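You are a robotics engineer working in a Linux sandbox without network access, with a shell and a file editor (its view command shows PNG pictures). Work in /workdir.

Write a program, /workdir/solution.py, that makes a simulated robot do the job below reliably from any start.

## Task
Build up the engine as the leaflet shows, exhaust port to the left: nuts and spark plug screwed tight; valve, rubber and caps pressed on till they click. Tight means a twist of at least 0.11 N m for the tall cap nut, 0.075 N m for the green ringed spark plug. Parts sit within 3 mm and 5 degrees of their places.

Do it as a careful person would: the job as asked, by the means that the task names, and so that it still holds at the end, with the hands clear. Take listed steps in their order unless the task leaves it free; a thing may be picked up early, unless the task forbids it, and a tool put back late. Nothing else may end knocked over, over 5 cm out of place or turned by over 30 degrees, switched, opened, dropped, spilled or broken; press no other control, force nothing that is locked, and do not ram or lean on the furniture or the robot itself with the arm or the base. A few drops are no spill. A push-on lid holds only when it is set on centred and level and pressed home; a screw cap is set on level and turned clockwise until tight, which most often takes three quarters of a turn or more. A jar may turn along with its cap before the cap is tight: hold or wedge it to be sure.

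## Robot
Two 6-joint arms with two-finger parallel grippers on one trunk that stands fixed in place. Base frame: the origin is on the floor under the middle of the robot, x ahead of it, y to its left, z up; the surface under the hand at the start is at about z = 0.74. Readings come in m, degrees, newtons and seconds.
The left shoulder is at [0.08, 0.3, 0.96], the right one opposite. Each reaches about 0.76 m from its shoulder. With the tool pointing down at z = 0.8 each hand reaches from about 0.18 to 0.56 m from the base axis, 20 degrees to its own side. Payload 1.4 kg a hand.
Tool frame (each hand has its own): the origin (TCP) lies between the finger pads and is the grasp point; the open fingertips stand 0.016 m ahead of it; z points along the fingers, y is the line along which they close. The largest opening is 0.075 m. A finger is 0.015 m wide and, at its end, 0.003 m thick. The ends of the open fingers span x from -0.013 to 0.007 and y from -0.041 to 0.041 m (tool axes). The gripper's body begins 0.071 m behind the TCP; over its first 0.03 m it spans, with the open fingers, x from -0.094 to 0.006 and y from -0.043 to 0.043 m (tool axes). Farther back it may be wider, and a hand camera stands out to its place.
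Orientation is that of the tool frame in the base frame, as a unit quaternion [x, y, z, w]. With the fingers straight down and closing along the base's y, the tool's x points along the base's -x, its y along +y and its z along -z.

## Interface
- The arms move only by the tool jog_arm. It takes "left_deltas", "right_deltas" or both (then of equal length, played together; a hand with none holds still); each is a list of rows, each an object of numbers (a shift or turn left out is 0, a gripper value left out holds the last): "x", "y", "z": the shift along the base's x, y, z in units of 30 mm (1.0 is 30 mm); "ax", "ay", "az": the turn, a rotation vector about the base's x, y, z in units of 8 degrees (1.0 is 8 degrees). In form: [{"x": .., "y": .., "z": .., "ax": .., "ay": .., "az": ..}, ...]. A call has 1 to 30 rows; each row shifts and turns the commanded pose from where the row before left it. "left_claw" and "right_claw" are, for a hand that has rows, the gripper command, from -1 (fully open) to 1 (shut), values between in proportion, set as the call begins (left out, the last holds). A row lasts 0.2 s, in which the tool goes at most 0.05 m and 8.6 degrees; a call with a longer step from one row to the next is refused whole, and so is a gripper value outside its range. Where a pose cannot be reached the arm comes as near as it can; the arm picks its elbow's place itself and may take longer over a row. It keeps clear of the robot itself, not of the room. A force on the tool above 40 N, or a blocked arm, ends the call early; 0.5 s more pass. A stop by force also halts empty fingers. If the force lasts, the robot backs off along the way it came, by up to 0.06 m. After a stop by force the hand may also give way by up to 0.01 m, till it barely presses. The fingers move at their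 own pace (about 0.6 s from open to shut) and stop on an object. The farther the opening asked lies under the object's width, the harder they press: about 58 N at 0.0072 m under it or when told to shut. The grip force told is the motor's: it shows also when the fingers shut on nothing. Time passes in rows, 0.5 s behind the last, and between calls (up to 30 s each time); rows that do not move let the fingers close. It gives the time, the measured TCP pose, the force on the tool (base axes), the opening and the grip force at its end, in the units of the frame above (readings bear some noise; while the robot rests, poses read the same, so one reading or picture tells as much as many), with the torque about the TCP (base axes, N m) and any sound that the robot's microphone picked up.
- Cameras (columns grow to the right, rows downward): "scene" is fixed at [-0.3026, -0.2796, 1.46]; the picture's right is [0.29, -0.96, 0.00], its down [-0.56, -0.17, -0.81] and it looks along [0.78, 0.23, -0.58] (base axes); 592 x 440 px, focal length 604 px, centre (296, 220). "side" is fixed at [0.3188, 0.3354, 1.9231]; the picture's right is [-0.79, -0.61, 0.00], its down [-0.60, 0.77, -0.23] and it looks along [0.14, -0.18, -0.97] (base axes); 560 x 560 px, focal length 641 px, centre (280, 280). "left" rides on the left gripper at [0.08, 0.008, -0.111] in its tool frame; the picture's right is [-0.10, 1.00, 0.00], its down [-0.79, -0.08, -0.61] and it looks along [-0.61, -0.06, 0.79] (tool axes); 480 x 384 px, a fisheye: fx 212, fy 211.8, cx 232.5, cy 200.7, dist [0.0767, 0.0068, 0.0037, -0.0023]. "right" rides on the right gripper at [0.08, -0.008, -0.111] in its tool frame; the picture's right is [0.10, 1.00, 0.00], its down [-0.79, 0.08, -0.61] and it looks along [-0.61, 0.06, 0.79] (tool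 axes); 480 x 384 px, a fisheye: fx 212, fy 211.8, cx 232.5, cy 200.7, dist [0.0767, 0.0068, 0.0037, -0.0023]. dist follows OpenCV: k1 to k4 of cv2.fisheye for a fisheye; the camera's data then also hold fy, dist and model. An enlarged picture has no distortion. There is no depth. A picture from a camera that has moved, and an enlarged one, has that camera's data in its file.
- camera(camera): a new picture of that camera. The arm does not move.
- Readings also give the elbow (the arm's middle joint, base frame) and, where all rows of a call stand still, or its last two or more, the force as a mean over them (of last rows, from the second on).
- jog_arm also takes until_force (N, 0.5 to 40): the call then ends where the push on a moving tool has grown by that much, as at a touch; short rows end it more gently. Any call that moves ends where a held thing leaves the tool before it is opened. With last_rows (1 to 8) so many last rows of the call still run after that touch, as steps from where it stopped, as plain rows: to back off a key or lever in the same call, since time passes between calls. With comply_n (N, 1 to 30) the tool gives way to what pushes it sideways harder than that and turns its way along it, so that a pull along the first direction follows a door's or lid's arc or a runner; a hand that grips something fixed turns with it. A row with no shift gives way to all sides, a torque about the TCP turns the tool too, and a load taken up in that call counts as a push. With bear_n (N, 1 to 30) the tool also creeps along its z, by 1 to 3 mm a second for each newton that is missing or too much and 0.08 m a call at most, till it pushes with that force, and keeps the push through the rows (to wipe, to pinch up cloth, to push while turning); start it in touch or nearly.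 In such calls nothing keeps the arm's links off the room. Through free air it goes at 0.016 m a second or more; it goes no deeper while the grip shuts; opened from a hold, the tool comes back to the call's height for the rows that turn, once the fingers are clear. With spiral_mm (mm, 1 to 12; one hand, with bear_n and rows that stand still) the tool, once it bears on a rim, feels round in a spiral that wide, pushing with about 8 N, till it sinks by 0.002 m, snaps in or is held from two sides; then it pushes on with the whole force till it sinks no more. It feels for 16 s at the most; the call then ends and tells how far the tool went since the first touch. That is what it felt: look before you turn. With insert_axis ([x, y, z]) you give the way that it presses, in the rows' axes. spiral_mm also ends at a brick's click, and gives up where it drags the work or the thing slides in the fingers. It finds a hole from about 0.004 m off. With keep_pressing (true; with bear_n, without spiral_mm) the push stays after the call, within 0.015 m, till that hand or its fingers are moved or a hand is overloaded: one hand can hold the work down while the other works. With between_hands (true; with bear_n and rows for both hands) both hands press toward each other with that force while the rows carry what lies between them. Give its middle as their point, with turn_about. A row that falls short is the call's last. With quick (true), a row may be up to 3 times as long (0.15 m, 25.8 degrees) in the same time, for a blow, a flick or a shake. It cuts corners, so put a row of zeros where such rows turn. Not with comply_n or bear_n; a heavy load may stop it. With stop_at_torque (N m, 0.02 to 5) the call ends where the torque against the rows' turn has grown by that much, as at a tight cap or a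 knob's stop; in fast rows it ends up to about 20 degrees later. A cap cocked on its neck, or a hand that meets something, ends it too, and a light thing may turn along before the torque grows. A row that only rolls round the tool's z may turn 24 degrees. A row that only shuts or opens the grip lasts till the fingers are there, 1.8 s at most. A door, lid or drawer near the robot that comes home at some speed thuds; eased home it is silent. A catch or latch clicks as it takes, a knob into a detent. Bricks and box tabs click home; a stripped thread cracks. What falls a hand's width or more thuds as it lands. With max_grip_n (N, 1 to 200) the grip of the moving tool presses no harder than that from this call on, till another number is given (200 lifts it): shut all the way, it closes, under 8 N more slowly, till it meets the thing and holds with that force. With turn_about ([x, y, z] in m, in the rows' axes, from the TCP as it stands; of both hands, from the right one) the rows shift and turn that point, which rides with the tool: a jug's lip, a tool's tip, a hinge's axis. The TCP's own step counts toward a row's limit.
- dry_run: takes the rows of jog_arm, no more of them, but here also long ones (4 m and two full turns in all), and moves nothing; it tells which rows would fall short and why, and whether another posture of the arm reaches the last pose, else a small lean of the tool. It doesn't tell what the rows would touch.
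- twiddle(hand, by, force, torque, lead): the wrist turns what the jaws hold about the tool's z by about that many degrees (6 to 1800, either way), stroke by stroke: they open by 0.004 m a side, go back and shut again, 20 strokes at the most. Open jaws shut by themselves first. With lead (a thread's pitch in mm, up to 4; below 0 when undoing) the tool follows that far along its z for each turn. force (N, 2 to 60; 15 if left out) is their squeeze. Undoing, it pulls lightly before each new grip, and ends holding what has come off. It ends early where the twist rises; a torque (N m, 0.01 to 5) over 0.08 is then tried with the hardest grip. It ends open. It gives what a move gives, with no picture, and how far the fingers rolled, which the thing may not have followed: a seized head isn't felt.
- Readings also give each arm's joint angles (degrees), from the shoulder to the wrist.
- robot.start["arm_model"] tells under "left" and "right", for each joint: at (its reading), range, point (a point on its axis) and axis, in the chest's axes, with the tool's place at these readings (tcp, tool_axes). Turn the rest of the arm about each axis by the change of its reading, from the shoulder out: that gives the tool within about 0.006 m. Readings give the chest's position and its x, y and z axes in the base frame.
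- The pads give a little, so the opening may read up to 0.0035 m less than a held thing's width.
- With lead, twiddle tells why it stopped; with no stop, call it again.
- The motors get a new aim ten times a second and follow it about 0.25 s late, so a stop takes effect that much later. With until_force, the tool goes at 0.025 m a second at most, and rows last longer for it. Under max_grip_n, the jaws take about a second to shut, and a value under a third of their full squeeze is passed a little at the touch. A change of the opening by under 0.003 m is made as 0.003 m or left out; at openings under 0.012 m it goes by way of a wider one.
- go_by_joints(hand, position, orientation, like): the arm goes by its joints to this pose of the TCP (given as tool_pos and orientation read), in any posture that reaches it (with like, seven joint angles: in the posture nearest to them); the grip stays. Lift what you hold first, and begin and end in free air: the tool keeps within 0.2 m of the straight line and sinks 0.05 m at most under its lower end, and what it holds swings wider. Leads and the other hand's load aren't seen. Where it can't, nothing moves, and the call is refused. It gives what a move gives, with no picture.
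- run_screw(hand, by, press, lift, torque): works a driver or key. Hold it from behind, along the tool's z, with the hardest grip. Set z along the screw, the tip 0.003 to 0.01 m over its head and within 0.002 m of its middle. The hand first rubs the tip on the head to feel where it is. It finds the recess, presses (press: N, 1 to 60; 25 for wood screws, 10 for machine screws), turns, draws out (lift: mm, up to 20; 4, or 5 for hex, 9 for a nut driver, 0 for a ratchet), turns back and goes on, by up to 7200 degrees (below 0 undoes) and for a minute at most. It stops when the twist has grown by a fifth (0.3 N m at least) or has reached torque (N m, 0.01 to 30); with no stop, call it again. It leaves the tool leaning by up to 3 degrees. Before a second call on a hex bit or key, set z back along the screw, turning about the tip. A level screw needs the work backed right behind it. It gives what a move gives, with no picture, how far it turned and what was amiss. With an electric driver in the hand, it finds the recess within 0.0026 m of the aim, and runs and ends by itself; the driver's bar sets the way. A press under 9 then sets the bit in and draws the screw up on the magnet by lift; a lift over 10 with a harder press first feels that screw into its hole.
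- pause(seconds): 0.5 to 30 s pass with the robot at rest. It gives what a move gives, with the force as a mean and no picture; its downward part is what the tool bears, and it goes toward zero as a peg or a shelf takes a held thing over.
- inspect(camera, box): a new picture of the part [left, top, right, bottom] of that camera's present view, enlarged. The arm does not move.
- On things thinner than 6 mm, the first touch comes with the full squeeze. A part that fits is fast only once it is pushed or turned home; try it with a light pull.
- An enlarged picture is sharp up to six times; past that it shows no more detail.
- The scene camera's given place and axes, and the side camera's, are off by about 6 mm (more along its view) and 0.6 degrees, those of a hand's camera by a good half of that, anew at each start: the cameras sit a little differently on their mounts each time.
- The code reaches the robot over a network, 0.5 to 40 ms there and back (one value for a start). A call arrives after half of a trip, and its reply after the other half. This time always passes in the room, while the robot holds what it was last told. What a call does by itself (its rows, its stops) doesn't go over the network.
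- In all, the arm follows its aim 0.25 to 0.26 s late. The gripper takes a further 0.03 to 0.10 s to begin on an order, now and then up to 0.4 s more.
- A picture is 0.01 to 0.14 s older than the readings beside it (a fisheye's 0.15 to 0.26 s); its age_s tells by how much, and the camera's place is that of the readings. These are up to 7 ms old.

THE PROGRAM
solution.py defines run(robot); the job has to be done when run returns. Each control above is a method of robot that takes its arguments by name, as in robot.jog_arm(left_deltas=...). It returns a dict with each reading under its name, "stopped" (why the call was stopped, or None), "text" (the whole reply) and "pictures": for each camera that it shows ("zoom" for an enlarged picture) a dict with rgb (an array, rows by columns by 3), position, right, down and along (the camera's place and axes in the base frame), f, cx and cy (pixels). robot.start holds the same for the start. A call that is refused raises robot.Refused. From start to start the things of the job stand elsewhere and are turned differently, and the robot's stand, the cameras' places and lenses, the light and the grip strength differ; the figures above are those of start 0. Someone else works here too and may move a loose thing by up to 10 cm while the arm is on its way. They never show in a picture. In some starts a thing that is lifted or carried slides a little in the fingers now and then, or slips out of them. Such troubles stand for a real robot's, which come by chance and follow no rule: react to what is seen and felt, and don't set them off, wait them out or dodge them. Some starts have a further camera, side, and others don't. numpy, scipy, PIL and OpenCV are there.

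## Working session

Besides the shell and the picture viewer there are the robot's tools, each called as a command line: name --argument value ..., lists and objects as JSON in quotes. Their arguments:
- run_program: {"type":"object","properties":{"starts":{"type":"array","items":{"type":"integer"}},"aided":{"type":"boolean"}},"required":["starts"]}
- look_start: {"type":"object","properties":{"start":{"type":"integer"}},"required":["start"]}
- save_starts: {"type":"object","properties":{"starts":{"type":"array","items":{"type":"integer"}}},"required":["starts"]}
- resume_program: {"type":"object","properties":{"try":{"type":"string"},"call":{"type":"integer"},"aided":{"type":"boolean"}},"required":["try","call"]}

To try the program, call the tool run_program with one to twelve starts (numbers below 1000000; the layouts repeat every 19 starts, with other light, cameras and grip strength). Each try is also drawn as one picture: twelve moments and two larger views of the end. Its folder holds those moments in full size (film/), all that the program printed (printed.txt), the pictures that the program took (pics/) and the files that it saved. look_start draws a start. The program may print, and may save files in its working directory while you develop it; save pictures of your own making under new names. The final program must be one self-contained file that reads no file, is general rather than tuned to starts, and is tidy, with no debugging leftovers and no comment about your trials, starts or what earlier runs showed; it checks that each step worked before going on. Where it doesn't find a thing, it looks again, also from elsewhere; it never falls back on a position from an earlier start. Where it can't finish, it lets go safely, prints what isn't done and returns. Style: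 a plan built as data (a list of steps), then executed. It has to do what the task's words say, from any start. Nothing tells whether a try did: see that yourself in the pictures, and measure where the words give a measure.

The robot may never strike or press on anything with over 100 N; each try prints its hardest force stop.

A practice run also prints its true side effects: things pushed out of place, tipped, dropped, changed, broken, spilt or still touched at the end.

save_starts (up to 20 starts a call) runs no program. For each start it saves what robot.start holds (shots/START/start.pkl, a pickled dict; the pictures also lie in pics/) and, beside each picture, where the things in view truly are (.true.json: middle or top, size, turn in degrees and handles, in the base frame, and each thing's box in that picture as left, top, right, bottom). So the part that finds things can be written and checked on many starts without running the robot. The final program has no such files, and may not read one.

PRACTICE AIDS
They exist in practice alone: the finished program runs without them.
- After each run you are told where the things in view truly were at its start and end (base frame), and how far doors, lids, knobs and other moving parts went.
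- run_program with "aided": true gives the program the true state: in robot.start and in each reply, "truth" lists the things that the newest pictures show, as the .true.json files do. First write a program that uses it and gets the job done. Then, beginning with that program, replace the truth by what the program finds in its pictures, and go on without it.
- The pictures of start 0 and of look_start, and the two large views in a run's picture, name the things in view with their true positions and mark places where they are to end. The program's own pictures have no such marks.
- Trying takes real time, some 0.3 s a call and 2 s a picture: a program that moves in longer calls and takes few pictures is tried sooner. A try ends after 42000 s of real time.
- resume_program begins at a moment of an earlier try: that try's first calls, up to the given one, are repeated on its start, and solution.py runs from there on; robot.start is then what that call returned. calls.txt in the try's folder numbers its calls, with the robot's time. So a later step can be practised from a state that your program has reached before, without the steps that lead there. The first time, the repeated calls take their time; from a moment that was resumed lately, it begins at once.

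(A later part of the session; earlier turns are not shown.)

```bash
cd /workdir; cat src/h_skills.py
```

```text
# ---------------------------------------------------------------- handling parts

class Hands(Survey):
    """Taking parts up and putting them down."""

    def examine(self, arm, part, slack=0.012, doubt=0.005, twists=(0, -6, 6, -12, 12)):
        """Find a resting part again in a close picture. Gives its match, or None if other things hide it."""
        view, start = arm.picture(part.centre(), part.shape.radius + slack), part.T.copy()
        motions = [about(part.centre(), rot(Z * a * DEG)) for a in twists]
        whole, shown, sure = (len(visible(view, part, covers, 999)[0])
                              for covers in ([], self.covers(arm), self.covers(arm) + [self.room.trunk]))
        if shown < 0.25 * whole + 10:
            return None
        match = refind(view, part, self.covers(arm), part.spun(motions), slack, np.array([doubt, doubt, 0.0015]),
                       (1.5 * DEG, 1.5 * DEG, 8 * DEG), np.eye(3))[0]
        trace('examine', part.name, match, G6(start, part.T))
        show(view, [part], 'examine')
        if match < 0.6:
            part.T = start
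        return match if match >= 0.6 or sure > 0.7 * shown else None

    def examine_load(self, arm):
        """Find how the part sits in the fingers. Tells whether it was made out."""
        part, axes = arm.load, arm.hand.T[:3, :3]
        arm.check_load()
        start, tips, best = part.T.copy(), apply(arm.hand.T, [0, 0, 0.01]), (0.5, part.T.copy())
        for slack, most, handicap in ((0.006, 12, 0), (0.016, 30, 0.06)):
            view = arm.picture(part.centre(), part.shape.radius + slack + 0.002)
            motions = [about(tips, rot(axes[:, 1] * a * DEG)) for a in sorted(range(-most, most + 1, 6), key=abs)]
            match, edges = refind(view, part, self.covers(arm), part.spun(motions), slack, np.array([0.25, 0.1, 0.25]) * slack,
                                  (2 * DEG, 5 * DEG, 3 * DEG), axes)
            trace('load', part.name, match, edges, G6(start, part.T), 'opening', arm.opening * 1000)
            show(view, [part], 'load')
            best = max(best, (match * min(edges / 30, 1) - handicap, part.T), key=lambda result: result[0])
            part.T = start
            if match > 0.72:
                break
        part.T = best[1]
        if part.kind.weight and best[0] < 0.72:
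            return hunt(view, part, self.covers(arm), tips, axes, best[0]) > 0.6
        return best[0] > 0.5

    def get_level(self, arm, point):
        """Learn from a wide picture of the big things round a point how high the hand is."""
        view = arm.picture(point, 0.16)
        bodies = [body for body in self.things(BLOCK, BOARD, RACK) if norm(body.centre() - point) < 0.2]
        free = [arm.hand.doubt(0.002, 0.005)] + [body.doubt((0.003, 0.003, 1e-5), (1e-5, 1e-5, 0.02)) for body in bodies]
        fit([(view, body) for body in bodies + [self.engine]], free, self.covers(arm), reach=6 * MM)
        trace('level', G6(arm.hand.prior, arm.hand.T))
        arm.learn()

    def grasp(self, move, part, force):
        """Shut the fingers on a part, with a look at it from several heights on the way down."""
        arm, start, way = move.arm, part.T, exit_way(part.T @ move.grasp)

        def tool(height):
            return shifted(part.spun_to(start) @ move.grasp, height * way)

        arm.other.park()
        arm.jaws(move.opening)
        heights = [0.08, HOVER, 0.014]
        path, room = arm.postures(np.array([tool(height) for height in np.linspace(0.08, HOVER, 4)]))
        if room.min() < 2 * DEG or arm.free(path) < 2 * MM:
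            del heights[0]
        arm.travel(arm.postures(tool(heights[0]))[0], rest=3)
        self.get_level(arm, part.centre())
        seen = False
        for height in heights:
            if height < heights[0]:
                arm.glide(tool(height), step=0.007, rest=3, free=True)
            match = self.examine(arm, part, *((0.004, 0.001) if seen else (0.012, 0.002)))
            if match is not None and match < 0.6 and seen:
                match = self.examine(arm, part, 0.012, 0.002)
            if match is not None and match < (0.42 if seen else 0.6) and height <= HOVER:
                raise Trouble(f"the {part.name} is not where it was")
            seen |= match is not None and match >= 0.6
        arm.glide(tool(MM), step=0.005)
        thin = part.shape.high[2] < 3 * MM
        arm.settle(tool(-0.5 * MM * thin), tries=9)
        if thin and gap(tool(0), arm.hand.T)[2] > 0.4 * MM:
            arm.sink(arm.hand.T[:3, 3], gap(tool(0), arm.hand.T)[2] + 0.6 * MM)
        arm.jaws(0, force, rows=7)
        trace('grip', arm.opening * 1000, 'of', move.width * 1000, arm.reply[arm.side + '_grasp_force'], G6(tool(0), arm.hand.T))
        if not 0.55 * move.width < arm.opening < move.width + (9 if move.drag else 4) * MM:
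            arm.jaws(move.opening, rows=4)
            arm.lift(HOVER * way)
            raise Trouble(f"the fingers have missed the {part.name}")
        return (inv(arm.hand.T) @ tool(0))[1, 3] * Y

    def take(self, move, part):
        """Pick a part up. Tells whether it was made out in the fingers."""
        arm, way = move.arm, exit_way(part.T @ move.grasp)
        centring = self.grasp(move, part, part.kind.grip)
        part.T, part.parent = shifted(move.skew @ inv(arm.hand.T) @ part.T, -centring), arm.hand
        arm.load, arm.gripped = part, arm.opening
        arm.lift(HOVER * way, rest=3)
        arm.retreat()
        return self.examine_load(arm)

    def drag(self, move, part):
        """Slide a part over the bench to where it can be picked up."""
        arm = move.arm
        self.grasp(move, part, 20)
        self.examine(arm, part, 0.02, twists=range(-36, 37, 6))
        motions = way_nearer(arm, part)
        poses, pull = motions @ arm.hand.T, unit(apply(motions[-1], part.centre()) - part.centre())
        path = arm.divided([arm.q, *arm.postures(poses)[0]], 0.008, 3 * DEG)[1:]
        trace('drag', pull, G6(part.T, motions[-1] @ part.T), len(path))
        arm.follow(path, push=np.outer(np.linspace(1, 0.5, len(path)), arm.leaning(0.7 * part.kind.weight * pull, poses[0, :3, 3])))
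        trace('dragged', arm.opening * 1000, G6(poses[-1], arm.hand.T))
        if arm.opening > 0.5 * move.width:
            part.T = motions[-1] @ part.T
        arm.play([arm.q] * 2)
        arm.jaws(move.opening, rows=4)
        arm.lift(HOVER * exit_way(arm.hand.T), step=0.006)
        arm.retreat()

    def rake(self, part):
        """Draw a part that no hand can take into the open, with the fingertips on its top."""
        (arm, T, shift), centre = plan_rake(self.arms, part), part.centre()
        trace('rake', arm.side, shift * 1000, angle(T[:3, 2], -Z) / DEG)
        arm.other.park()
        arm.jaws(0, 20, rows=3)
        arm.travel(arm.postures(shifted(T, HOVER * exit_way(T)))[0], rest=3)
        self.get_level(arm, centre)
        self.examine(arm, part, doubt=0.002)
        T = shifted(T, part.centre() - centre + 4 * MM * Z)
        arm.glide(T, step=0.007, free=True)
        arm.settle(T)
        arm.sink(part.centre(), 6 * MM)
        path = arm.postures(np.array([shifted(arm.hand.T, shift * share) for share in np.linspace(0.1, 1, 10)]))[0]
        arm.follow(path, push=arm.leaning(-2 * Z, part.centre()))
        arm.play([arm.q])
        arm.lift(HOVER * Z)
        arm.retreat()
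        part.T = shifted(part.T, 0.7 * shift)

    def release(self, arm, rise=HOVER, margin=3 * MM):
        arm.load.hand_over(None)
        arm.load = None
        arm.play([arm.q] * 2)
        arm.jaws(min(arm.opening + 2 * margin + 1.5 * MM, MOST_OPEN), rows=4)
        arm.lift(rise * exit_way(arm.hand.T), step=0.006, rest=3)

    def put_down(self, arm, planned=None):
        """Set the load on the bench: as planned, if the hold allows it."""
        part = arm.load
        for _ in range(3):
            spin = None if planned is None else Station(arm, part, planned, taking=False).best()
            T, hold = way_down(arm) if spin is None else planned @ spin, part.T
            arm.travel(arm.postures(shifted(T, 0.025 * Z) @ inv(hold))[0], rest=3)
            self.examine_load(arm)
            T = T @ inv(part.spun_to(hold)) @ part.T
            if norm(between(hold, part.spun_to(hold)) * np.repeat([1, 0.04], 3)) < 4 * MM:
                break
        self.get_level(arm, T[:3, 3])
        arm.glide(shifted(T, 4 * MM * Z) @ inv(part.T), step=0.007, rest=0)
        arm.glide(shifted(T, -4 * MM * Z) @ inv(part.T), step=0.002)
        trace('put down', spin is not None, G6(T, part.world()))
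        self.release(arm, margin=5 * MM)
        part.T = pose((*part.T[:2, 3], T[2, 3]), T[:3, :3])

    def recover(self):
        """Bring both hands into the open, and empty."""
        for arm in self.arms:
            if arm.load is not None:
                arm.play([arm.q] * 3)
            if arm.has_lost():
                arm.load.hand_over(None)
                arm.load = None
            if arm.load is None and arm.reply[arm.side + "_grasp_force"] > 4:
                arm.jaws(min(arm.opening + 0.008, MOST_OPEN), rows=4)
            arm.retreat()
        for arm in self.arms:
            if arm.load is not None:
                arm.other.park()
                self.put_down(arm)


# ---------------------------------------------------------------- fitting parts

class Fitter(Hands):
    """Work at the engine."""

    def __init__(self, robot):
        super().__init__(robot)
        self.tips, self.watched = None, False

    def marks(self, point):
        """The things on the engine by which a camera finds its place near a point."""
        self.tips = self.tips or Body("tips", stud_tips_shape(), np.eye(4), self.engine)
        return [self.engine, self.tips] + [body for body in self.room.bodies if getattr(body, "fitted", False)
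                                           and norm(body.centre() - point) < 0.07 + 1.5 * body.shape.radius]

    def wide_view(self, arm, point):
        """A picture of a point and of much of the engine."""
        view = arm.picture((point + self.place(30, 0, 70)) / 2, 0.11)
        view.covers += self.covers(arm)
        return view

    def lock_on(self, view, marks):
        """Fit a hand's pose to the marks in its picture, from further first guesses if need be. Gives the match."""
        arm, pairs, results = view.arm, [(view, body) for body in marks], []
        told = arm.hand.T

        def first_guesses():
            yield told
            yield arm.modelled()
            for body in sorted(marks, key=lambda body: -len(visible(view, body, [], 999)[0]))[:2]:
                arm.hand.T = arm.modelled()
                shrink = max(2, round(0.0007 / view.pixel_size(body.centre())))
                for _, _, glance in guesses(view, body, [], [np.eye(4)], 20, shrink):
                    yield inv(glance) @ arm.modelled()

        for guess in first_guesses():
            arm.hand.T = guess
            arm.hand.doubt(0.003, 0.01)
            fit(pairs, [arm.hand], reach=6 * MM)
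            match = overall(fit(pairs, [arm.hand], reach=1.5 * MM))
            results.append((match - 0.03 * bool(results) - 4 * norm(gap(told, arm.hand.T)[:3]), match, arm.hand.T))
            if match > 0.78:
                break
        _, match, arm.hand.T = max(results, key=lambda result: result[0])
        trace('lock', arm.side, np.array([r[1] for r in results]), G6(told, arm.hand.T))
        if match < 0.5:
            arm.hand.T = told
        return match

    def orient(self, arm, point):
        """Learn from a wide picture of the engine where the hand is. Gives the match."""
        match = self.lock_on(self.wide_view(arm, point), self.marks(point))
        arm.learn()
        return match

    def watch(self, arm, mouth, path):
        """Bring the other arm's camera to where it sees a mouth from the side. Tells whether it got there."""
        part, point = arm.load, mouth[:3, 3]
        hand = Frame(shifted(mouth, 3 * MM * Z) @ inv(part.T))
        bodies = [Body(body.name, body.shape, body.T, hand) for body in arm.cover()]
        bodies += [body for body in self.room.bodies if body is not part]
        ahead = unit(point - apply(hand.T, arm.mount[:3, 3]))
        held = Body(part.name, part.shape, part.T, hand)

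        def want(eyes):
            return 6 * (unit(point - eyes) @ ahead) ** 2

        def sees(share, eye):
            points = apply(held.world(), part.shape.outline(apply(inv(held.world()), eye))[0])
            points = points[thinned(len(points), 200)]
            points = points[unhidden(eye, points, [held], held)]
            rim = point + level(polygon(4 * MM, 6), 1.5 * MM)
            return unhidden(eye, points, bodies).mean() > share and unhidden(eye, rim, bodies).mean() > 0.8

        for share in (0.55, 0.3):
            if arm.other.face(point, (0.19, 0.3), (10, 42), want, functools.partial(sees, share), path):
                arm.other.play([arm.other.q])
                return True
        return False

    def close_ups(self, arm, point, radius):
        """Pictures of a point from the hand that holds the load, and from the one that watches."""
        views = [one.picture(point, radius) for one in [arm, arm.other][:1 + self.watched]]
        for view in views:
            view.covers += self.covers(view.arm)
        return views

    def triangulate(self, arm):
        """Find with both cameras how the load sits, from many first guesses of its tilt and its distance."""
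        part, start, axes, results = arm.load, arm.load.world(), arm.hand.T[:3, :3], []
        own, other = self.close_ups(arm, part.centre(), part.shape.radius + 0.012)
        sight = unit(part.centre() - own.eye())
        tilts = range(-32, 33, 8) if part.shape.radius < 0.025 else (0,)
        motions = [shifted(about(part.centre(), rot(axes[:, 1] * tilt * DEG)), far * MM * sight)
                   for tilt in tilts for far in np.arange(-9, 10, 1.5)]
        for motion in [np.eye(4)] + [motion for _, motion, _ in guesses(other, part, [], motions, 2, 2, keep=5)]:
            part.place(motion @ start)
            part.doubt((0.002, 0.0006, 0.002), (2 * DEG, 5 * DEG, 3 * DEG), axes)
            fit([(own, part), (other, part)], [part], reach=1.5 * MM)
            matches = fit([(own, part), (other, part)], [part], reach=MM)
            results.append((np.mean([m if edges > 20 else 0.5 for m, edges in matches]) - 0.015 * bool(results), part.world()))
        match, T = max(results, key=lambda result: result[0])
        part.place(T if match > 0.6 else start)
        trace('triangulate', np.array([m for m, _ in results]), G6(start, part.world()))
        for view in (own, other): show(view, [part], 'triangulate')

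    def make_out(self, arm, point):
        """Find the hands' poses and that of the load from scratch."""
        self.orient(arm, point)
        self.watched = self.watched and self.orient(arm.other, point) > 0.55
        self.examine_load(arm)
        if self.watched:
            self.triangulate(arm)

    def line_up(self, arm, point):
        """Find how the load stands to the engine, from a wide picture and close ones. Gives the load's match."""
        part, marks = arm.load, self.marks(point)
        arm.check_load()
        wide = self.wide_view(arm, point)
        views = self.close_ups(arm, (point + part.centre()) / 2, max(0.04, part.shape.radius + 0.005))
        self.lock_on(wide, marks)
        loose = 1.0 if len(visible(views[0], part, [], 99)[0]) > 30 else 0.15
        free = [arm.hand.doubt(0.002, 0.007), arm.other.hand.doubt(0.0005, 0.001),
                part.doubt(loose * np.array([2, 0.6, 2]) * MM, loose * np.array([1, 3, 2]) * DEG, arm.hand.T[:3, :3])]
        free += [body.doubt((0.3 * MM, 0.3 * MM, 1e-5), (1e-4, 1e-4, 0.3 * DEG)) for body in marks[2:]]
        scene = [(view, body) for view in views + [wide] for body in marks]
        fit(scene, free, reach=1.5 * MM)
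        fit([(view, part) for view in views], [part], reach=3 * MM)
        results = fit([(view, part) for view in views] + scene, free, reach=MM)
        trace('line up', np.array(results[:len(views)]).T.ravel(), 'marks', np.array([overall(results[len(views) + k * len(marks):][:len(marks)]) for k in range(len(views) + 1)]), G6(arm.hand.prior, arm.hand.T)[:3], G6(arm.other.hand.prior, arm.other.hand.T)[:3], 'part', G6(part.prior, part.T))
        for view in views: show(view, [part] + marks, 'line up', view.covers)
        arm.learn()
        arm.other.hand.T = arm.other.hand.prior
        for body in marks[2:]:
            body.T = blend(body.prior, body.T, 0.3 * (overall(results[len(views):]) > 0.75))
        return min([match for match, edges in results[:len(views)] if edges > 20], default=0.0)

    def follow_load(self, arm, point):
        """Keep track of how the load stands to the engine. Tells whether it was made out."""
        if self.line_up(arm, point) > 0.6:
            return True
        self.make_out(arm, point)
        return self.line_up(arm, point) > 0.45

    def align(self, arm, mouth, play, rounds=12):
        """Bring the load in line with a pose some millimetres under it. Gives its height over that pose."""
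        part, blind = arm.load, 0
        lever = float(np.clip(part.shape.radius, 0.018, 0.04))
        for count in range(rounds + 1):
            blind += not self.follow_load(arm, mouth()[:3, 3])
            if blind > 2:
                raise Trouble(f"the {part.name} cannot be made out over its seat")
            way, error = arm.sinking(part.world()[:3, 3]), gap(part.world(), part.over(mouth()))
            height = -error[2]
            shoulder = arm.linkage.jacobian(arm.q, part.world()[:3, 3])[:, 1]
            error -= shoulder * error[2] / shoulder[2]
            trace('off', error[:2] * 1000, 'height', height * 1000, error[3:] / DEG)
            if not 2.5 * MM < height < 10 * MM:
                error[:3] += way * (height - 6 * MM) / -way[2]
            error[3:5] *= max(0, 1 - 1.7 * DEG / max(norm(error[3:5]), 1e-9))
            weights = np.diag([1, 1, 1, lever, lever, lever if part.kind.order else 0])
            weights[:3, :3] -= 0.7 * np.outer(way, way)
            if count == rounds or norm(weights @ error) < play * (1 + count / 16):
                return height
            if norm(weights @ error) > 5 * MM:
                self.bring_to(arm, mouth(), 7 * MM)
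            else:
                arm.nudge_by(error, part.world()[:3, 3], weights)

    def bring_to(self, arm, T, height, **options):
        arm.glide(shifted(arm.load.over(T), height * Z) @ inv(arm.load.T), step=0.005, **options)

    def depth_in(self, arm, mouth):
        """How deep the load is in an opening; below zero if it is not in line with it, or not to be made out."""
        if not self.follow_load(arm, mouth()[:3, 3]):
            return -1.0
        error = gap(arm.load.over(mouth()), arm.load.world())
        way = arm.sinking(arm.load.world()[:3, 3])
        trace('lowered', error * np.repeat([1000, 1 / DEG], 3))
        astray = min(norm(error[:2]), norm(error[:2] - way[:2] * error[2] / way[2]))
        return max(-error[2], 0) if astray < (4 if arm.load.kind.weight else 2.5) * MM else -astray

    def insert(self, arm, mouth, step, guided):
        """Bring the load over a pose at which it enters an opening, and lower it into that.

        A guided load is on the studs already, and cannot be far off."""
        part = arm.load
        for count in range(4):
            arm.anchor()
            if count or not guided:
                self.make_out(arm, mouth()[:3, 3])
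            self.bring_to(arm, mouth(), 7.5 * MM, free=not guided)
            height = self.align(arm, mouth, step.play * MM * (1 + 0.5 * guided), 3 if guided else 12)
            arm.sink(part.world()[:3, 3], height + step.depth * MM)
            depth = self.depth_in(arm, mouth)
            if 0 <= depth < step.enough * MM:
                arm.shake(part.world()[:3, 3], 1.3 * MM, 0, step.push)
                depth = self.depth_in(arm, mouth)
            if depth >= step.enough * MM:
                return
            self.bring_to(arm, mouth(), 12 * MM)
        raise Trouble(f"the {part.name} does not go on")

    def look_from(self, arm, part, eyes):
        """Take an arm's camera to where it sees a part on the engine, away from these earlier places."""
        covers = [body for body in self.room.bodies if body is not part]
        points = apply(part.world(), part.shape.edges[thinned(len(part.shape.edges), 60), :3])

        def want(places):
            return sum(5 * np.exp(-np.sum((places - eye) ** 2, 1) / 0.12 ** 2) for eye in eyes)

        arm.other.park()
        return arm.face(part.centre(), (0.17 + part.shape.radius, 0.3 + part.shape.radius), (25, 75), want,
                        lambda eye: unhidden(eye, points, covers).mean() > 0.3)

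    def locate(self, arm, part, poses):
        """Find which of these poses, roughly, a part on the engine has. Tells whether it has one."""
        point, eyes = apply(poses[0], part.shape.middle), []
        for count in range(4):
            part.place(poses[0])
            if count and not self.look_from(arm, part, eyes):
                arm = arm.other
                continue
            eyes.append(apply(arm.hand.T, arm.mount[:3, 3]))
            if self.orient(arm, point) < 0.55:
                continue
            view, results = arm.picture(point, part.shape.radius + 0.015), []
            for T in poses:
                part.place(T)
                fit([(view, part)], [part.doubt(2 * MM, 4 * DEG)], self.covers(arm), reach=3 * MM)
                match, edges = fit([(view, part)], [part], self.covers(arm), MM)[0]
                results.append((match * min(edges / 25, 1), part.world()))
            match, T = max(results, key=lambda result: result[0])
            part.place(T if match > 0.62 else poses[0])
            trace('locate', part.name, np.array([m for m, _ in results]), G6(poses[0], T))
            show(view, [part], 'locate', self.covers(arm))
            if match > 0.62:
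                return True
        return False

    def touch(self, part, spot, opening, dislike=lambda poses: 0):
        """Set the fingertips of one hand on a spot of a part, given in the part's frame. Gives the arm."""
        point = apply(part.world(), spot)
        poses = fingertips(point + MM * Z)
        rise = max(HOVER, self.place(0, 0, STUD_TOP + 10)[2] - point[2]) if opening == STRADDLE else HOVER
        arm, T = best_touch(self.arms, poses, steepness(poses) + dislike(poses), opening, [part], rise)
        if arm is None:
            raise Trouble(f"no hand reaches the {part.name}")
        arm.other.park()
        arm.jaws(opening, 20, rows=3)
        arm.travel(arm.postures(shifted(T, rise * Z))[0], rest=3)
        self.orient(arm, point)
        arm.glide(shifted(T, 5 * MM * Z), step=0.008, free=True)
        self.orient(arm, point)
        arm.settle(shifted(T, 4 * MM * Z))
        arm.sink(point, 7 * MM)
        return arm

    def stroke(self, part, seat, thread):
        """The arm and the hand poses of the longest clockwise stroke that can be made on a seated part."""
        options = []
        for arm, lean in itertools.product(self.arms, range(24, 72, 6)):
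            hold = pinch((0, 0, thread.height), Y, 0, thread.reach, [lean])[0][0]
            yaws = heading(seat[:3, 3] - arm.linkage.foot) - np.arange(-16, 17) * STRIDE
            poses = poses_of(seat[:3, 3], turns(2, yaws)) @ hold
            q, room = arm.linkage.readings(poses)
            room = np.minimum(room, arm.linkage.readings(poses_of(poses[:, :3, 3] + 0.02 * Z, poses[:, :3, :3]))[1])
            gaps = np.array([arm.clearance(one[None], thread.opening, [part]) if r > 0 else -1 for one, r in zip(q, room)])
            costs = 2 * np.exp(-np.maximum(room, 0) / (5 * DEG)) + np.exp(-np.maximum(gaps, -MM) / (1.5 * MM))
            costs[(room < 3 * DEG) | (gaps < -MM)] = np.inf
            for steps in (16, 12, 8):
                windows = np.lib.stride_tricks.sliding_window_view(costs, steps + 1).max(1)
                first = int(windows.argmin())
                if windows[first] < np.inf:
                    options.append((16 / steps + lean / 90 + windows[first], arm, poses[first:first + steps + 1]))
        if not options:
            raise Trouble(f"no hand can turn the {part.name}")
        return min(options, key=lambda option: option[0])[1:]

    def gauge(self, arm, part, seat, height):
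        """How high a part on its thread stands over its seat; the expected height if it is not to be made out."""
        self.orient(arm, seat[:3, 3])
        start = shifted(part.over(seat), height * Z)
        part.place(start)
        view = arm.picture(part.centre(), part.shape.radius + 0.01)
        match = refind(view, part, self.covers(arm), part.spun([np.eye(4)]), 0.004, np.array([0.0005, 0.0005, 0.003]),
                       (2 * DEG, 2 * DEG, 10 * DEG), np.eye(3))[0]
        show(view, [part], 'gauge')
        trace('gauge', match, gap(seat, part.world())[:3] * 1000, 'tilt', angle(part.world()[:3, 2], Z) / DEG, 'phase', heading(part.world()[:3, 0]) / DEG % 60)
        if match < 0.6:
            part.place(start)
        return gap(seat, part.world())[2]

    def turn_once(self, arm, poses, thread, force=None):
        """Make a stroke that pushes down with a force, or an idle one over the part. Gives the twist at two points.

        It begins and ends over the first pose: open fingers that turn beside the part would catch on it."""
        high = poses_of(poses[:, :3, 3] + thread.rise * MM * Z, poses[:, :3, :3])
        path, grip, twists = arm.postures(high)[0], {}, []
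        arm.anchor()
        if force:
            for _ in range(3):
                arm.settle(high[0], 2.5 * MM, 3)
                arm.glide(poses[0], step=0.006, rest=1)
                trace('  down', G6(poses[0], arm.hand.T))
                if norm(gap(poses[0], arm.hand.T)[:3]) < 6 * MM:
                    break
                arm.glide(high[0], step=0.006)
            arm.settle(poses[0], 3 * MM, 2)
            path, grip = arm.postures(poses)[0], dict(wait=6, **arm.claw(0, thread.grip))
        for piece, options in ((path[1:-4], grip), (path[-4:], {})):
            arm.follow(piece, rest=1, push=arm.leaning(-(force or 0) * Z, poses[0, :3, 3]), **options)
            twists.append(arm.reply[arm.side + "_ft_torque"][2])
            trace('  twist', twists[-1], arm.opening * 1000, G6(arm.linkage.true(piece[-1])[2], arm.linkage.true(arm.q)[2]))
            if arm.opening < 0.008:
                raise Trouble("the fingers have missed it in a stroke")
        back = arm.postures(high[::-1])[0]
        rising = np.linspace(path[-1], back[0], 4)[[1, 2, 3, 3]]
        arm.follow(np.vstack([rising, back]), wait=3, **arm.claw(thread.opening))
        return np.array(twists)

    def screw(self, part, seat, thread):
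        """Turn a part that stands on its thread till it sinks no more and the fingers slip. Tells whether it is tight."""
        arm, poses = self.stroke(part, seat, thread)
        trace('stroke', arm.side, len(poses), angle(poses[0, :3, 2], -Z) / DEG)
        strokes, sinks = round(64 / (len(poses) - 1)), (len(poses) - 1) * STRIDE / (2 * math.pi) * thread.pitch
        height = gap(seat, part.world())[2]

        def stroke():
            return poses_of(poses[:, :3, 3] + height * Z, poses[:, :3, :3])

        arm.other.park()
        arm.jaws(thread.opening)
        arm.travel(arm.postures(shifted(stroke()[0], (thread.rise + 8) * MM * Z))[0], rest=3)
        height = before = self.gauge(arm, part, seat, height)
        arm.glide(shifted(stroke()[0], thread.rise * MM * Z), step=0.006)
        easy, slips, stalls = [self.turn_once(arm, stroke(), thread)], 0, 0
        for count in range(1, 10 * strokes):
            twists = self.turn_once(arm, stroke(), thread, min(2 + 2 * stalls, 6))
            slips = slips + 1 if np.max(twists - np.median(easy, 0)) > thread.twist else 0
            if not slips:
                easy.append(twists)
                height = max(height - sinks, min(height, 0))
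            if count % strokes == 0 or slips == 3:
                height = self.gauge(arm, part, seat, height)
            if count % strokes == 0:
                stalls, before = (stalls + 1 if before - height < 0.35 * strokes * sinks else 0), height
            firm = slips + 1.5 * stalls
            if firm >= 2.5 and height < 1.3 * MM or firm >= 7:
                break
        arm.lift(0.012 * Z)
        return firm >= 2.5 and height < 2.5 * MM
```

```bash
cd /workdir; cat src/i_plan.py src/j_job.py; cat dev/main.py
```

```text
# ---------------------------------------------------------------- the plan

# Each step puts a part on its seat, a point in the frame of the part that bears it. At each of its gates (heights
# over the seat) the part enters something: it is lined up to within its play, and lowered by a depth, or at least
# by enough; where it sticks, it is stirred under a push. The fingers take it so low over the seat, and then
# finish the work. Lengths are in mm, the push is in N.
Step = collections.namedtuple("Step", "kind bearer seat gates play depth enough push low finish")

PLAN = [
    Step(OIL_CAP, None, (140, -12, 77.8), [10.2], 0.6, 6, 1.3, 6, 0, "press"),
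    Step(VALVE, None, (86, 0, 62), [26], 0.8, 12, 6, 4, 0, "press"),
    Step(RUBBER, VALVE, (0, 0, 34), [10], 0.7, 7, 3.5, 9, 0, "press"),
    *[Step(DOWEL, None, (x, y, 87), [STUD_TOP - 87], 0.65, 7, 3, 3, 6, "drop") for x, y in STUDS[:2]],
    Step(BASE_GASKET, None, (0, 0, DECK), [STUD_TOP - DECK], 0.9, 7, 3, 2, 48, "aim"),
    Step(BARREL, None, (0, 0, 83.5), [STUD_TOP - 93.5, 48.7, 10], 1.0, 7, 3, 4, 0, "bed"),
    Step(HEAD_GASKET, None, (0, 0, 157.5), [STUD_TOP - 157.5], 0.55, 7, 3, 2, 6, "drop"),
    Step(HEAD, None, (0, 0, 159), [STUD_TOP - 159], 0.7, 7, 3, 4, 0, "bed"),
    *[Step(WASHER, None, (x, y, 171), [STUD_TOP - 171], 0.5, 4.5, 2.2, 3, 9.5, "drop") for x, y in STUDS],
    *[Step(NUT, None, (x, y, 173.5), [STUD_TOP - 173.5], 0.6, 6, 2, 3, 2, "screw") for x, y in STUDS],
    Step(PLUG, HEAD, (0, 0, 0), [12], 0.8, 6, 2, 3, 3, "screw"),
    Step(PLUG_CAP, PLUG, (0, 0, 40), [29], 0.7, 7, 3.5, 7, 0, "press"),
]


# ---------------------------------------------------------------- carrying the plan out

class Job(Fitter):
    """Does the steps of a plan, checks each, and tries again where one goes wrong."""

    def __init__(self, robot):
        super().__init__(robot)
        self.done, self.part, self.placed, self.clicks, self.clicked = 0, None, False, 0, False

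    def seat(self, step, spin=np.eye(4), height=0.0):
        """The pose of a step's part, so many mm over its seat."""
        bearer = self.engine if step.bearer is None else self.things(step.bearer)[0]
        return pose(apply(bearer.world(), np.array(step.seat) * MM) + height * MM * Z, self.engine.T[:3, :3]) @ spin

    def goal(self, step, part, arm):
        """The station at which an arm fits a part."""
        point = self.seat(step)[:3, 3]

        def extra(arm, poses):
            cost = steepness(poses) * (step.finish == "press")
            if step.kind in (DOWEL, NUT):
                cost += 1.5 * (unit(point - (poses @ arm.mount)[:, :3, 3])[:, 2] < -0.94)
            if step.finish == "screw":
                cost += np.minimum(((np.arccos(-poses[:, 2, 2]) - 36 * DEG) / (25 * DEG)) ** 2 + (poses[:, 2, 0] > 0), 1.5)
                cost += sum(0.4 * (arm.linkage.readings(about(point, rot(-Z * a)) @ poses)[1] < 3 * DEG) for a in (0.7, 1.5))
            return cost

        return Station(arm, part, self.seat(step, height=step.low), self.headroom(step), False, extra)

    def headroom(self, step):
        return (step.gates[0] - step.low) * MM + 0.02

    def moves(self, step, part):
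        return plan_moves(self.arms, part, [self.goal(step, part, arm).screen() for arm in self.arms])

    # ---- getting a part into the hand

    def renew(self, part):
        """Have a close look at a loose part, and look for it if it has gone."""
        return self.look_at(part) or self.search(part.kind, part.centre())

    def choose(self, step):
        """The part to take next, which may be one that is in the way, and the move for it."""
        if not self.loose(step.kind):
            self.search(step.kind, None if self.part is None else self.part.centre())
        parts, options = self.loose(step.kind), []
        for part in sorted(parts, key=lambda one: (one is not self.part, norm(one.centre() - self.engine.centre()))):
            options.append((self.moves(step, part)[1] if len(parts) > 1 else 0, part))
            if options[-1][0] < 2 * REGRASP_COST + 2:
                break
        part = min(options, key=lambda option: option[0])[1]
        self.part = self.renew(part)
        self.part.shunned = part.shunned
        moves, cost = self.moves(step, self.part)
        trace('plan', self.part.name, cost, describe(self, moves))
        arm = self.nearest_arm(self.part.centre())
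        if step.kind.drags.any() and (not moves or cost > 4 and norm((self.part.centre() - arm.linkage.foot)[:2]) > 0.64):
            moves = [move for move in [plan_drag(arm, self.part)] if move] or moves
            trace('drag plan', describe(self, moves))
        if moves:
            return self.part, moves[0]
        return self.clear_way(step, self.part)

    def clear_way(self, step, part):
        """A loose part that keeps the hands from another, and the move that takes it aside; else that other and None."""
        others = [body for body in self.room.bodies if isinstance(getattr(body, "kind", None), Kind)
                  and not body.fitted and body is not part and norm(body.centre() - part.centre()) < 0.2]
        for other in sorted(others, key=lambda body: norm(body.centre() - part.centre()) - body.shape.radius):
            self.room.bodies.remove(other)
            helps = self.moves(step, part)[0]
            self.room.bodies.append(other)
            if helps and plan_aside(self.arms, other):
                other = self.renew(other)
                move = plan_aside(self.arms, other)
                if move:
                    return other, move
        return part, None

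    def make_room(self, plan):
        """Take those loose parts aside that will be out of reach once the tall parts of a plan are on."""
        tall = [Body("ghost", step.kind.shape, self.seat(step)) for step in plan if step.kind.weight]
        for part in self.loose(NUT) + self.loose(WASHER) + self.loose(PLUG) + self.loose(PLUG_CAP):
            bodies, now = self.room.bodies, awkwardness(self.arms, part, part.T)
            self.room.bodies = [body for body in bodies if body not in self.things(BARREL, HEAD)] + tall
            later = awkwardness(self.arms, part, part.T)
            self.room.bodies = bodies
            trace('room', part.name, now, later)
            if later > now + 3:
                part = self.renew(part)
                move = plan_aside(self.arms, part)
                if move:
                    self.take(move, part)
                    self.put_down(move.arm, move.goal)

    def fetch(self, step):
        """Take a step's part, putting it down on the way where need be. Gives the arm and the part's spin."""
        for _ in range(8):
            part, move = self.choose(step)
            if move is None:
                self.rake(part)
                continue
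            try:
                seen = self.drag(move, part) if move.drag else self.take(move, part)
            except Trouble:
                holds = part.kind.holds
                part.shunned = part.shunned + np.exp(-np.sum((holds - holds[move.hold]) ** 2, (1, 2)) / 0.15)
                raise
            if move.drag:
                continue
            spin = self.goal(step, part, move.arm).best() if move.final and seen else None
            if spin is not None:
                return move.arm, spin
            self.put_down(move.arm, None if move.final else move.goal)
        raise Trouble(f"no hold on the {step.kind.name} serves")

    # ---- putting it on

    def put_on(self, step, arm, spin):
        """Take the load to its seat and let it go there."""
        part, gate = arm.load, step.gates[0]
        for _ in range(3):
            hold = part.T
            high = self.seat(step, spin, gate + (45 if part.kind.weight else 22))
            arm.travel(arm.postures(high @ inv(hold))[0], rest=3)
            self.examine_load(arm)
            spin = spin @ inv(part.spun_to(hold)) @ part.T
            if norm(between(hold, part.spun_to(hold)) * np.repeat([1, 0.04], 3)) < 3 * MM:
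                break
            spin = self.goal(step, part, arm).best()
            if spin is None:
                raise Trouble(f"the {part.name} has shifted in the fingers")
        way = [self.seat(step, spin, height) @ inv(part.T) for height in np.linspace(step.low, gate + 40, 4)]
        self.watched = self.watch(arm, self.seat(step, spin, gate), arm.postures(np.array(way))[0])
        trace('watched', self.watched)
        self.clicks = arm.clicks
        for gate in step.gates:
            self.insert(arm, lambda: self.seat(step, spin, gate), step, gate != step.gates[0])
        finish = {"drop": self.drop, "aim": self.aim, "bed": self.bed, "press": self.press, "screw": self.start}
        try:
            finish[step.finish](step, arm, spin)
        except Trouble as trouble:
            print(f"{part.name}: {trouble}")
        self.clicked = arm.clicks > self.clicks
        if step.finish == "press" and not self.clicked:
            if self.depth_in(arm, lambda: self.seat(step, spin, gate)) < step.enough * MM:
                raise Trouble(f"the {part.name} has not gone in")
        self.placed = True
        self.release(arm, max(self.headroom(step), HOVER))
        return arm

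    def drop(self, step, arm, spin):
        if gap(self.seat(step), arm.load.world())[2] > (step.low + 3) * MM:
            self.bring_to(arm, self.seat(step, spin), step.low * MM)

    def aim(self, step, arm, spin):
        self.bring_to(arm, self.seat(step, spin), (step.low + 2) * MM)
        self.align(arm, lambda: self.seat(step, spin, step.low - 4), 0.55 * MM, 6)

    def bed(self, step, arm, spin):
        part = arm.load
        self.bring_to(arm, self.seat(step, spin), -2 * MM)
        for force in (3, 5, 7, 9):
            self.follow_load(arm, part.world()[:3, 3])
            trace('bed', G6(self.seat(step, spin), part.world()))
            if self.standing(step, part) < 1.5 * MM:
                break
            arm.shake(part.centre(), 2 * MM, 4 * DEG, force + part.kind.weight / 2)

    def press(self, step, arm, spin):
        part = arm.load
        if gap(self.seat(step), part.world())[2] > 6 * MM:
            self.bring_to(arm, self.seat(step, spin), 2 * MM)
        arm.jaws(0, rows=3)
        for force in (12, 20, 28, 36):
            if arm.clicks > self.clicks:
                break
            arm.press(part.world()[:3, 3], force)
            trace('press', force, arm.clicks, G6(self.seat(step, spin), part.world()), said(arm.reply))

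    def start(self, step, arm, spin):
        """Set the load on its thread, and give it a first turn if there is room for that."""
        part, point = arm.load, self.seat(step)[:3, 3]
        arm.sink(part.world()[:3, 3], 3 * MM)
        arm.other.park()
        poses = np.array([about(point, rot(-Z * k * STRIDE)) @ arm.hand.T for k in range(1, 9)])
        path, room = arm.postures(poses)
        room = np.minimum(room, arm.postures(poses_of(poses[:, :3, 3] + HOVER * exit_way(poses), poses[:, :3, :3]))[1])
        able = [left > 3 * DEG and arm.clearance(q[None], arm.opening + 0.008, [part]) > 2 * MM for q, left in zip(path, room)]
        count = (able + [False]).index(False)
        trace('start', count * 7.5, G6(self.seat(step, spin), part.world()))
        if count:
            arm.follow(path[:count], rest=1, push=arm.leaning(-2 * Z, point))

    # ---- seeing that it is home

    def standing(self, step, part):
        """How high the highest point of a part's base is over its seat."""
        base = level(polygon(0.7 * part.shape.high[0], 8), 0)
        return float(apply(part.world(), base)[:, 2].max() - self.seat(step)[2, 3])

    def secure(self, step, arm):
        """See that the part which has been let go is home, and help it there if it is not."""
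        part = self.part
        spin = min(part.kind.spins, key=lambda spin: norm(gap(self.seat(step, spin), part.world())[3:]))
        for force in (25, 35, 45, 55, None):
            if not self.locate(arm, part, self.hangs(step, spin)):
                self.placed = False
                raise Trouble(f"the {part.name} is not at its seat")
            if step.finish == "screw":
                if self.screw(part, self.seat(step), THREADS[part.kind]):
                    return
                raise Trouble(f"the {part.name} is not tight")
            height = self.standing(step, part)
            trace('standing', height * 1000, self.clicked)
            if height < 2.5 * MM and (self.clicked or step.finish != "press" or force is None):
                return
            if force is not None:
                arm = self.thumb(part, force) if step.finish == "press" else self.tamp(step, part, spin)
        raise Trouble(f"the {part.name} does not go home")

    def hangs(self, step, spin):
        """The seat, and the poses in which a part may hang over it."""
        if step.finish == "screw":
            return [self.seat(step, spin @ turn(Z, a * DEG), height) for height in (6, 3, 0, 9) for a in (0, 20, 40)]
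        poses = [self.seat(step, spin, height) for height in (0, 4, 8, 11)]
        if step.kind.order == 4:
            across = self.engine.T[:3, :3] @ unit(X - Y)
            poses += [about(poses[1][:3, 3], rot(across * way * 7 * DEG)) @ self.seat(step, spin, 5.5) for way in (1, -1)]
        return poses

    def thumb(self, part, force):
        """Press on the top of a part with the fingertips."""
        top = part.shape.high[2] * Z
        arm = self.touch(part, top, PRESS_OPENINGS.get(part.kind, 0.0))
        clicks = arm.clicks
        arm.press(apply(part.world(), top), force)
        trace('thumb', force, said(arm.reply))
        self.clicked |= arm.clicks > clicks
        arm.lift(HOVER * Z, rest=3)
        return arm

    def tamp(self, step, part, spin):
        """Push a hanging part down and towards its place, with a finger on each side of the stud where it is highest."""
        seat, top = self.seat(step, spin), min(part.shape.high[2], 0.012 if part.kind is HEAD else 1)
        spots = [apply(inv(seat), self.place(x, y)) * [1, 1, 0] + top * Z for x, y in STUDS]
        spot = max((spot for spot in spots if norm(spot[:2]) < part.shape.radius), key=lambda spot: apply(part.world(), spot)[2])
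        point, out = apply(part.world(), spot), unit((apply(seat, spot) - self.place(0, 0)) * [1, 1, 0])
        arm = self.touch(part, spot, STRADDLE if part.kind is not DOWEL else 0.008, lambda poses: 2 * (poses[:, :3, 1] @ out) ** 2)
        way = (apply(seat, spot) - point) * [1, 1, 0]
        way += MM * unit(way)
        path = arm.postures(np.array([shifted(arm.hand.T, way * share) for share in np.linspace(0.2, 1, 5)]))[0]
        arm.follow(path, push=arm.leaning(-1.5 * Z, point))
        arm.play([arm.q])
        arm.lift(HOVER * Z, rest=3)
        arm.retreat()
        return arm

    # ---- the whole

    def do(self, step):
        """Do one step. Tells whether that worked."""
        self.part, self.placed, arm = None, False, self.arms[0]
        for attempt in range(ATTEMPTS):
            try:
                self.recover()
                if step.kind is BARREL and attempt < 2:
                    self.make_room(PLAN)
                if not self.placed:
                    arm = self.put_on(step, *self.fetch(step))
                    checkpoint(self, 'placed ' + step.kind.name)
                self.secure(step, arm)
            except Trouble as trouble:
                print(f"{step.kind.name}: {trouble}")
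                checkpoint(self, 'trouble')
                continue
            T, seat = self.part.world(), self.seat(step)
            middle = (seat if step.finish == "screw" else T)[:2, 3]
            self.part.place(pose((*middle, seat[2, 3]), swing(T[:3, 2], Z) @ T[:3, :3]))
            self.part.hand_over(self.engine)
            self.part.fitted = True
            return True
        return False

    def prepare(self):
        self.get_bearings()
        checkpoint(self, 'bearings')
        self.survey(self.bench_cells())
        if any(len(self.things(sort)) < sort.count for group in BIG_THINGS + SMALL_THINGS for sort in group):
            self.survey(self.bench_cells(), (0.26, 0.36))
        checkpoint(self, 'surveyed')

    def work(self, plan):
        while self.done < len(plan) and self.do(plan[self.done]):
            self.done += 1
            checkpoint(self, f'done {self.done} {plan[self.done - 1].kind.name}')
def upgrade(e):
    pass
def script(robot,e):
    global STATE
    QUIET.update(['cand','found','mount'])
    if e is None:
        e=STATE=Job(robot);e.prepare()
        print('found',[(b.name,(apply(inv(e.engine.T),b.centre())*1000).round().tolist(),round(angle(b.T[:3,2],Z)/DEG),round(float(b.merit),2)) for b in e.room.bodies[1:]])
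    failed=[];crashes=0
    while e.done<min(len(PLAN),LAST):
        try: e.work(PLAN[:LAST])
        except Exception:
            traceback.print_exc(file=sys.stdout);crashes+=1;checkpoint(e,'crash')
            if crashes<3: continue
        if e.done<min(len(PLAN),LAST):
            kind=PLAN[e.done].kind;failed.append((e.done,kind.name));print('FAILED',failed)
            if kind in (BARREL,HEAD,PLUG) or len(failed)>2: break
            e.done+=1+(kind is VALVE)
    e.recover()
    for a in e.arms: a.park()
    print('END',e.done,failed)
LAST=99
ATTEMPTS=3
```

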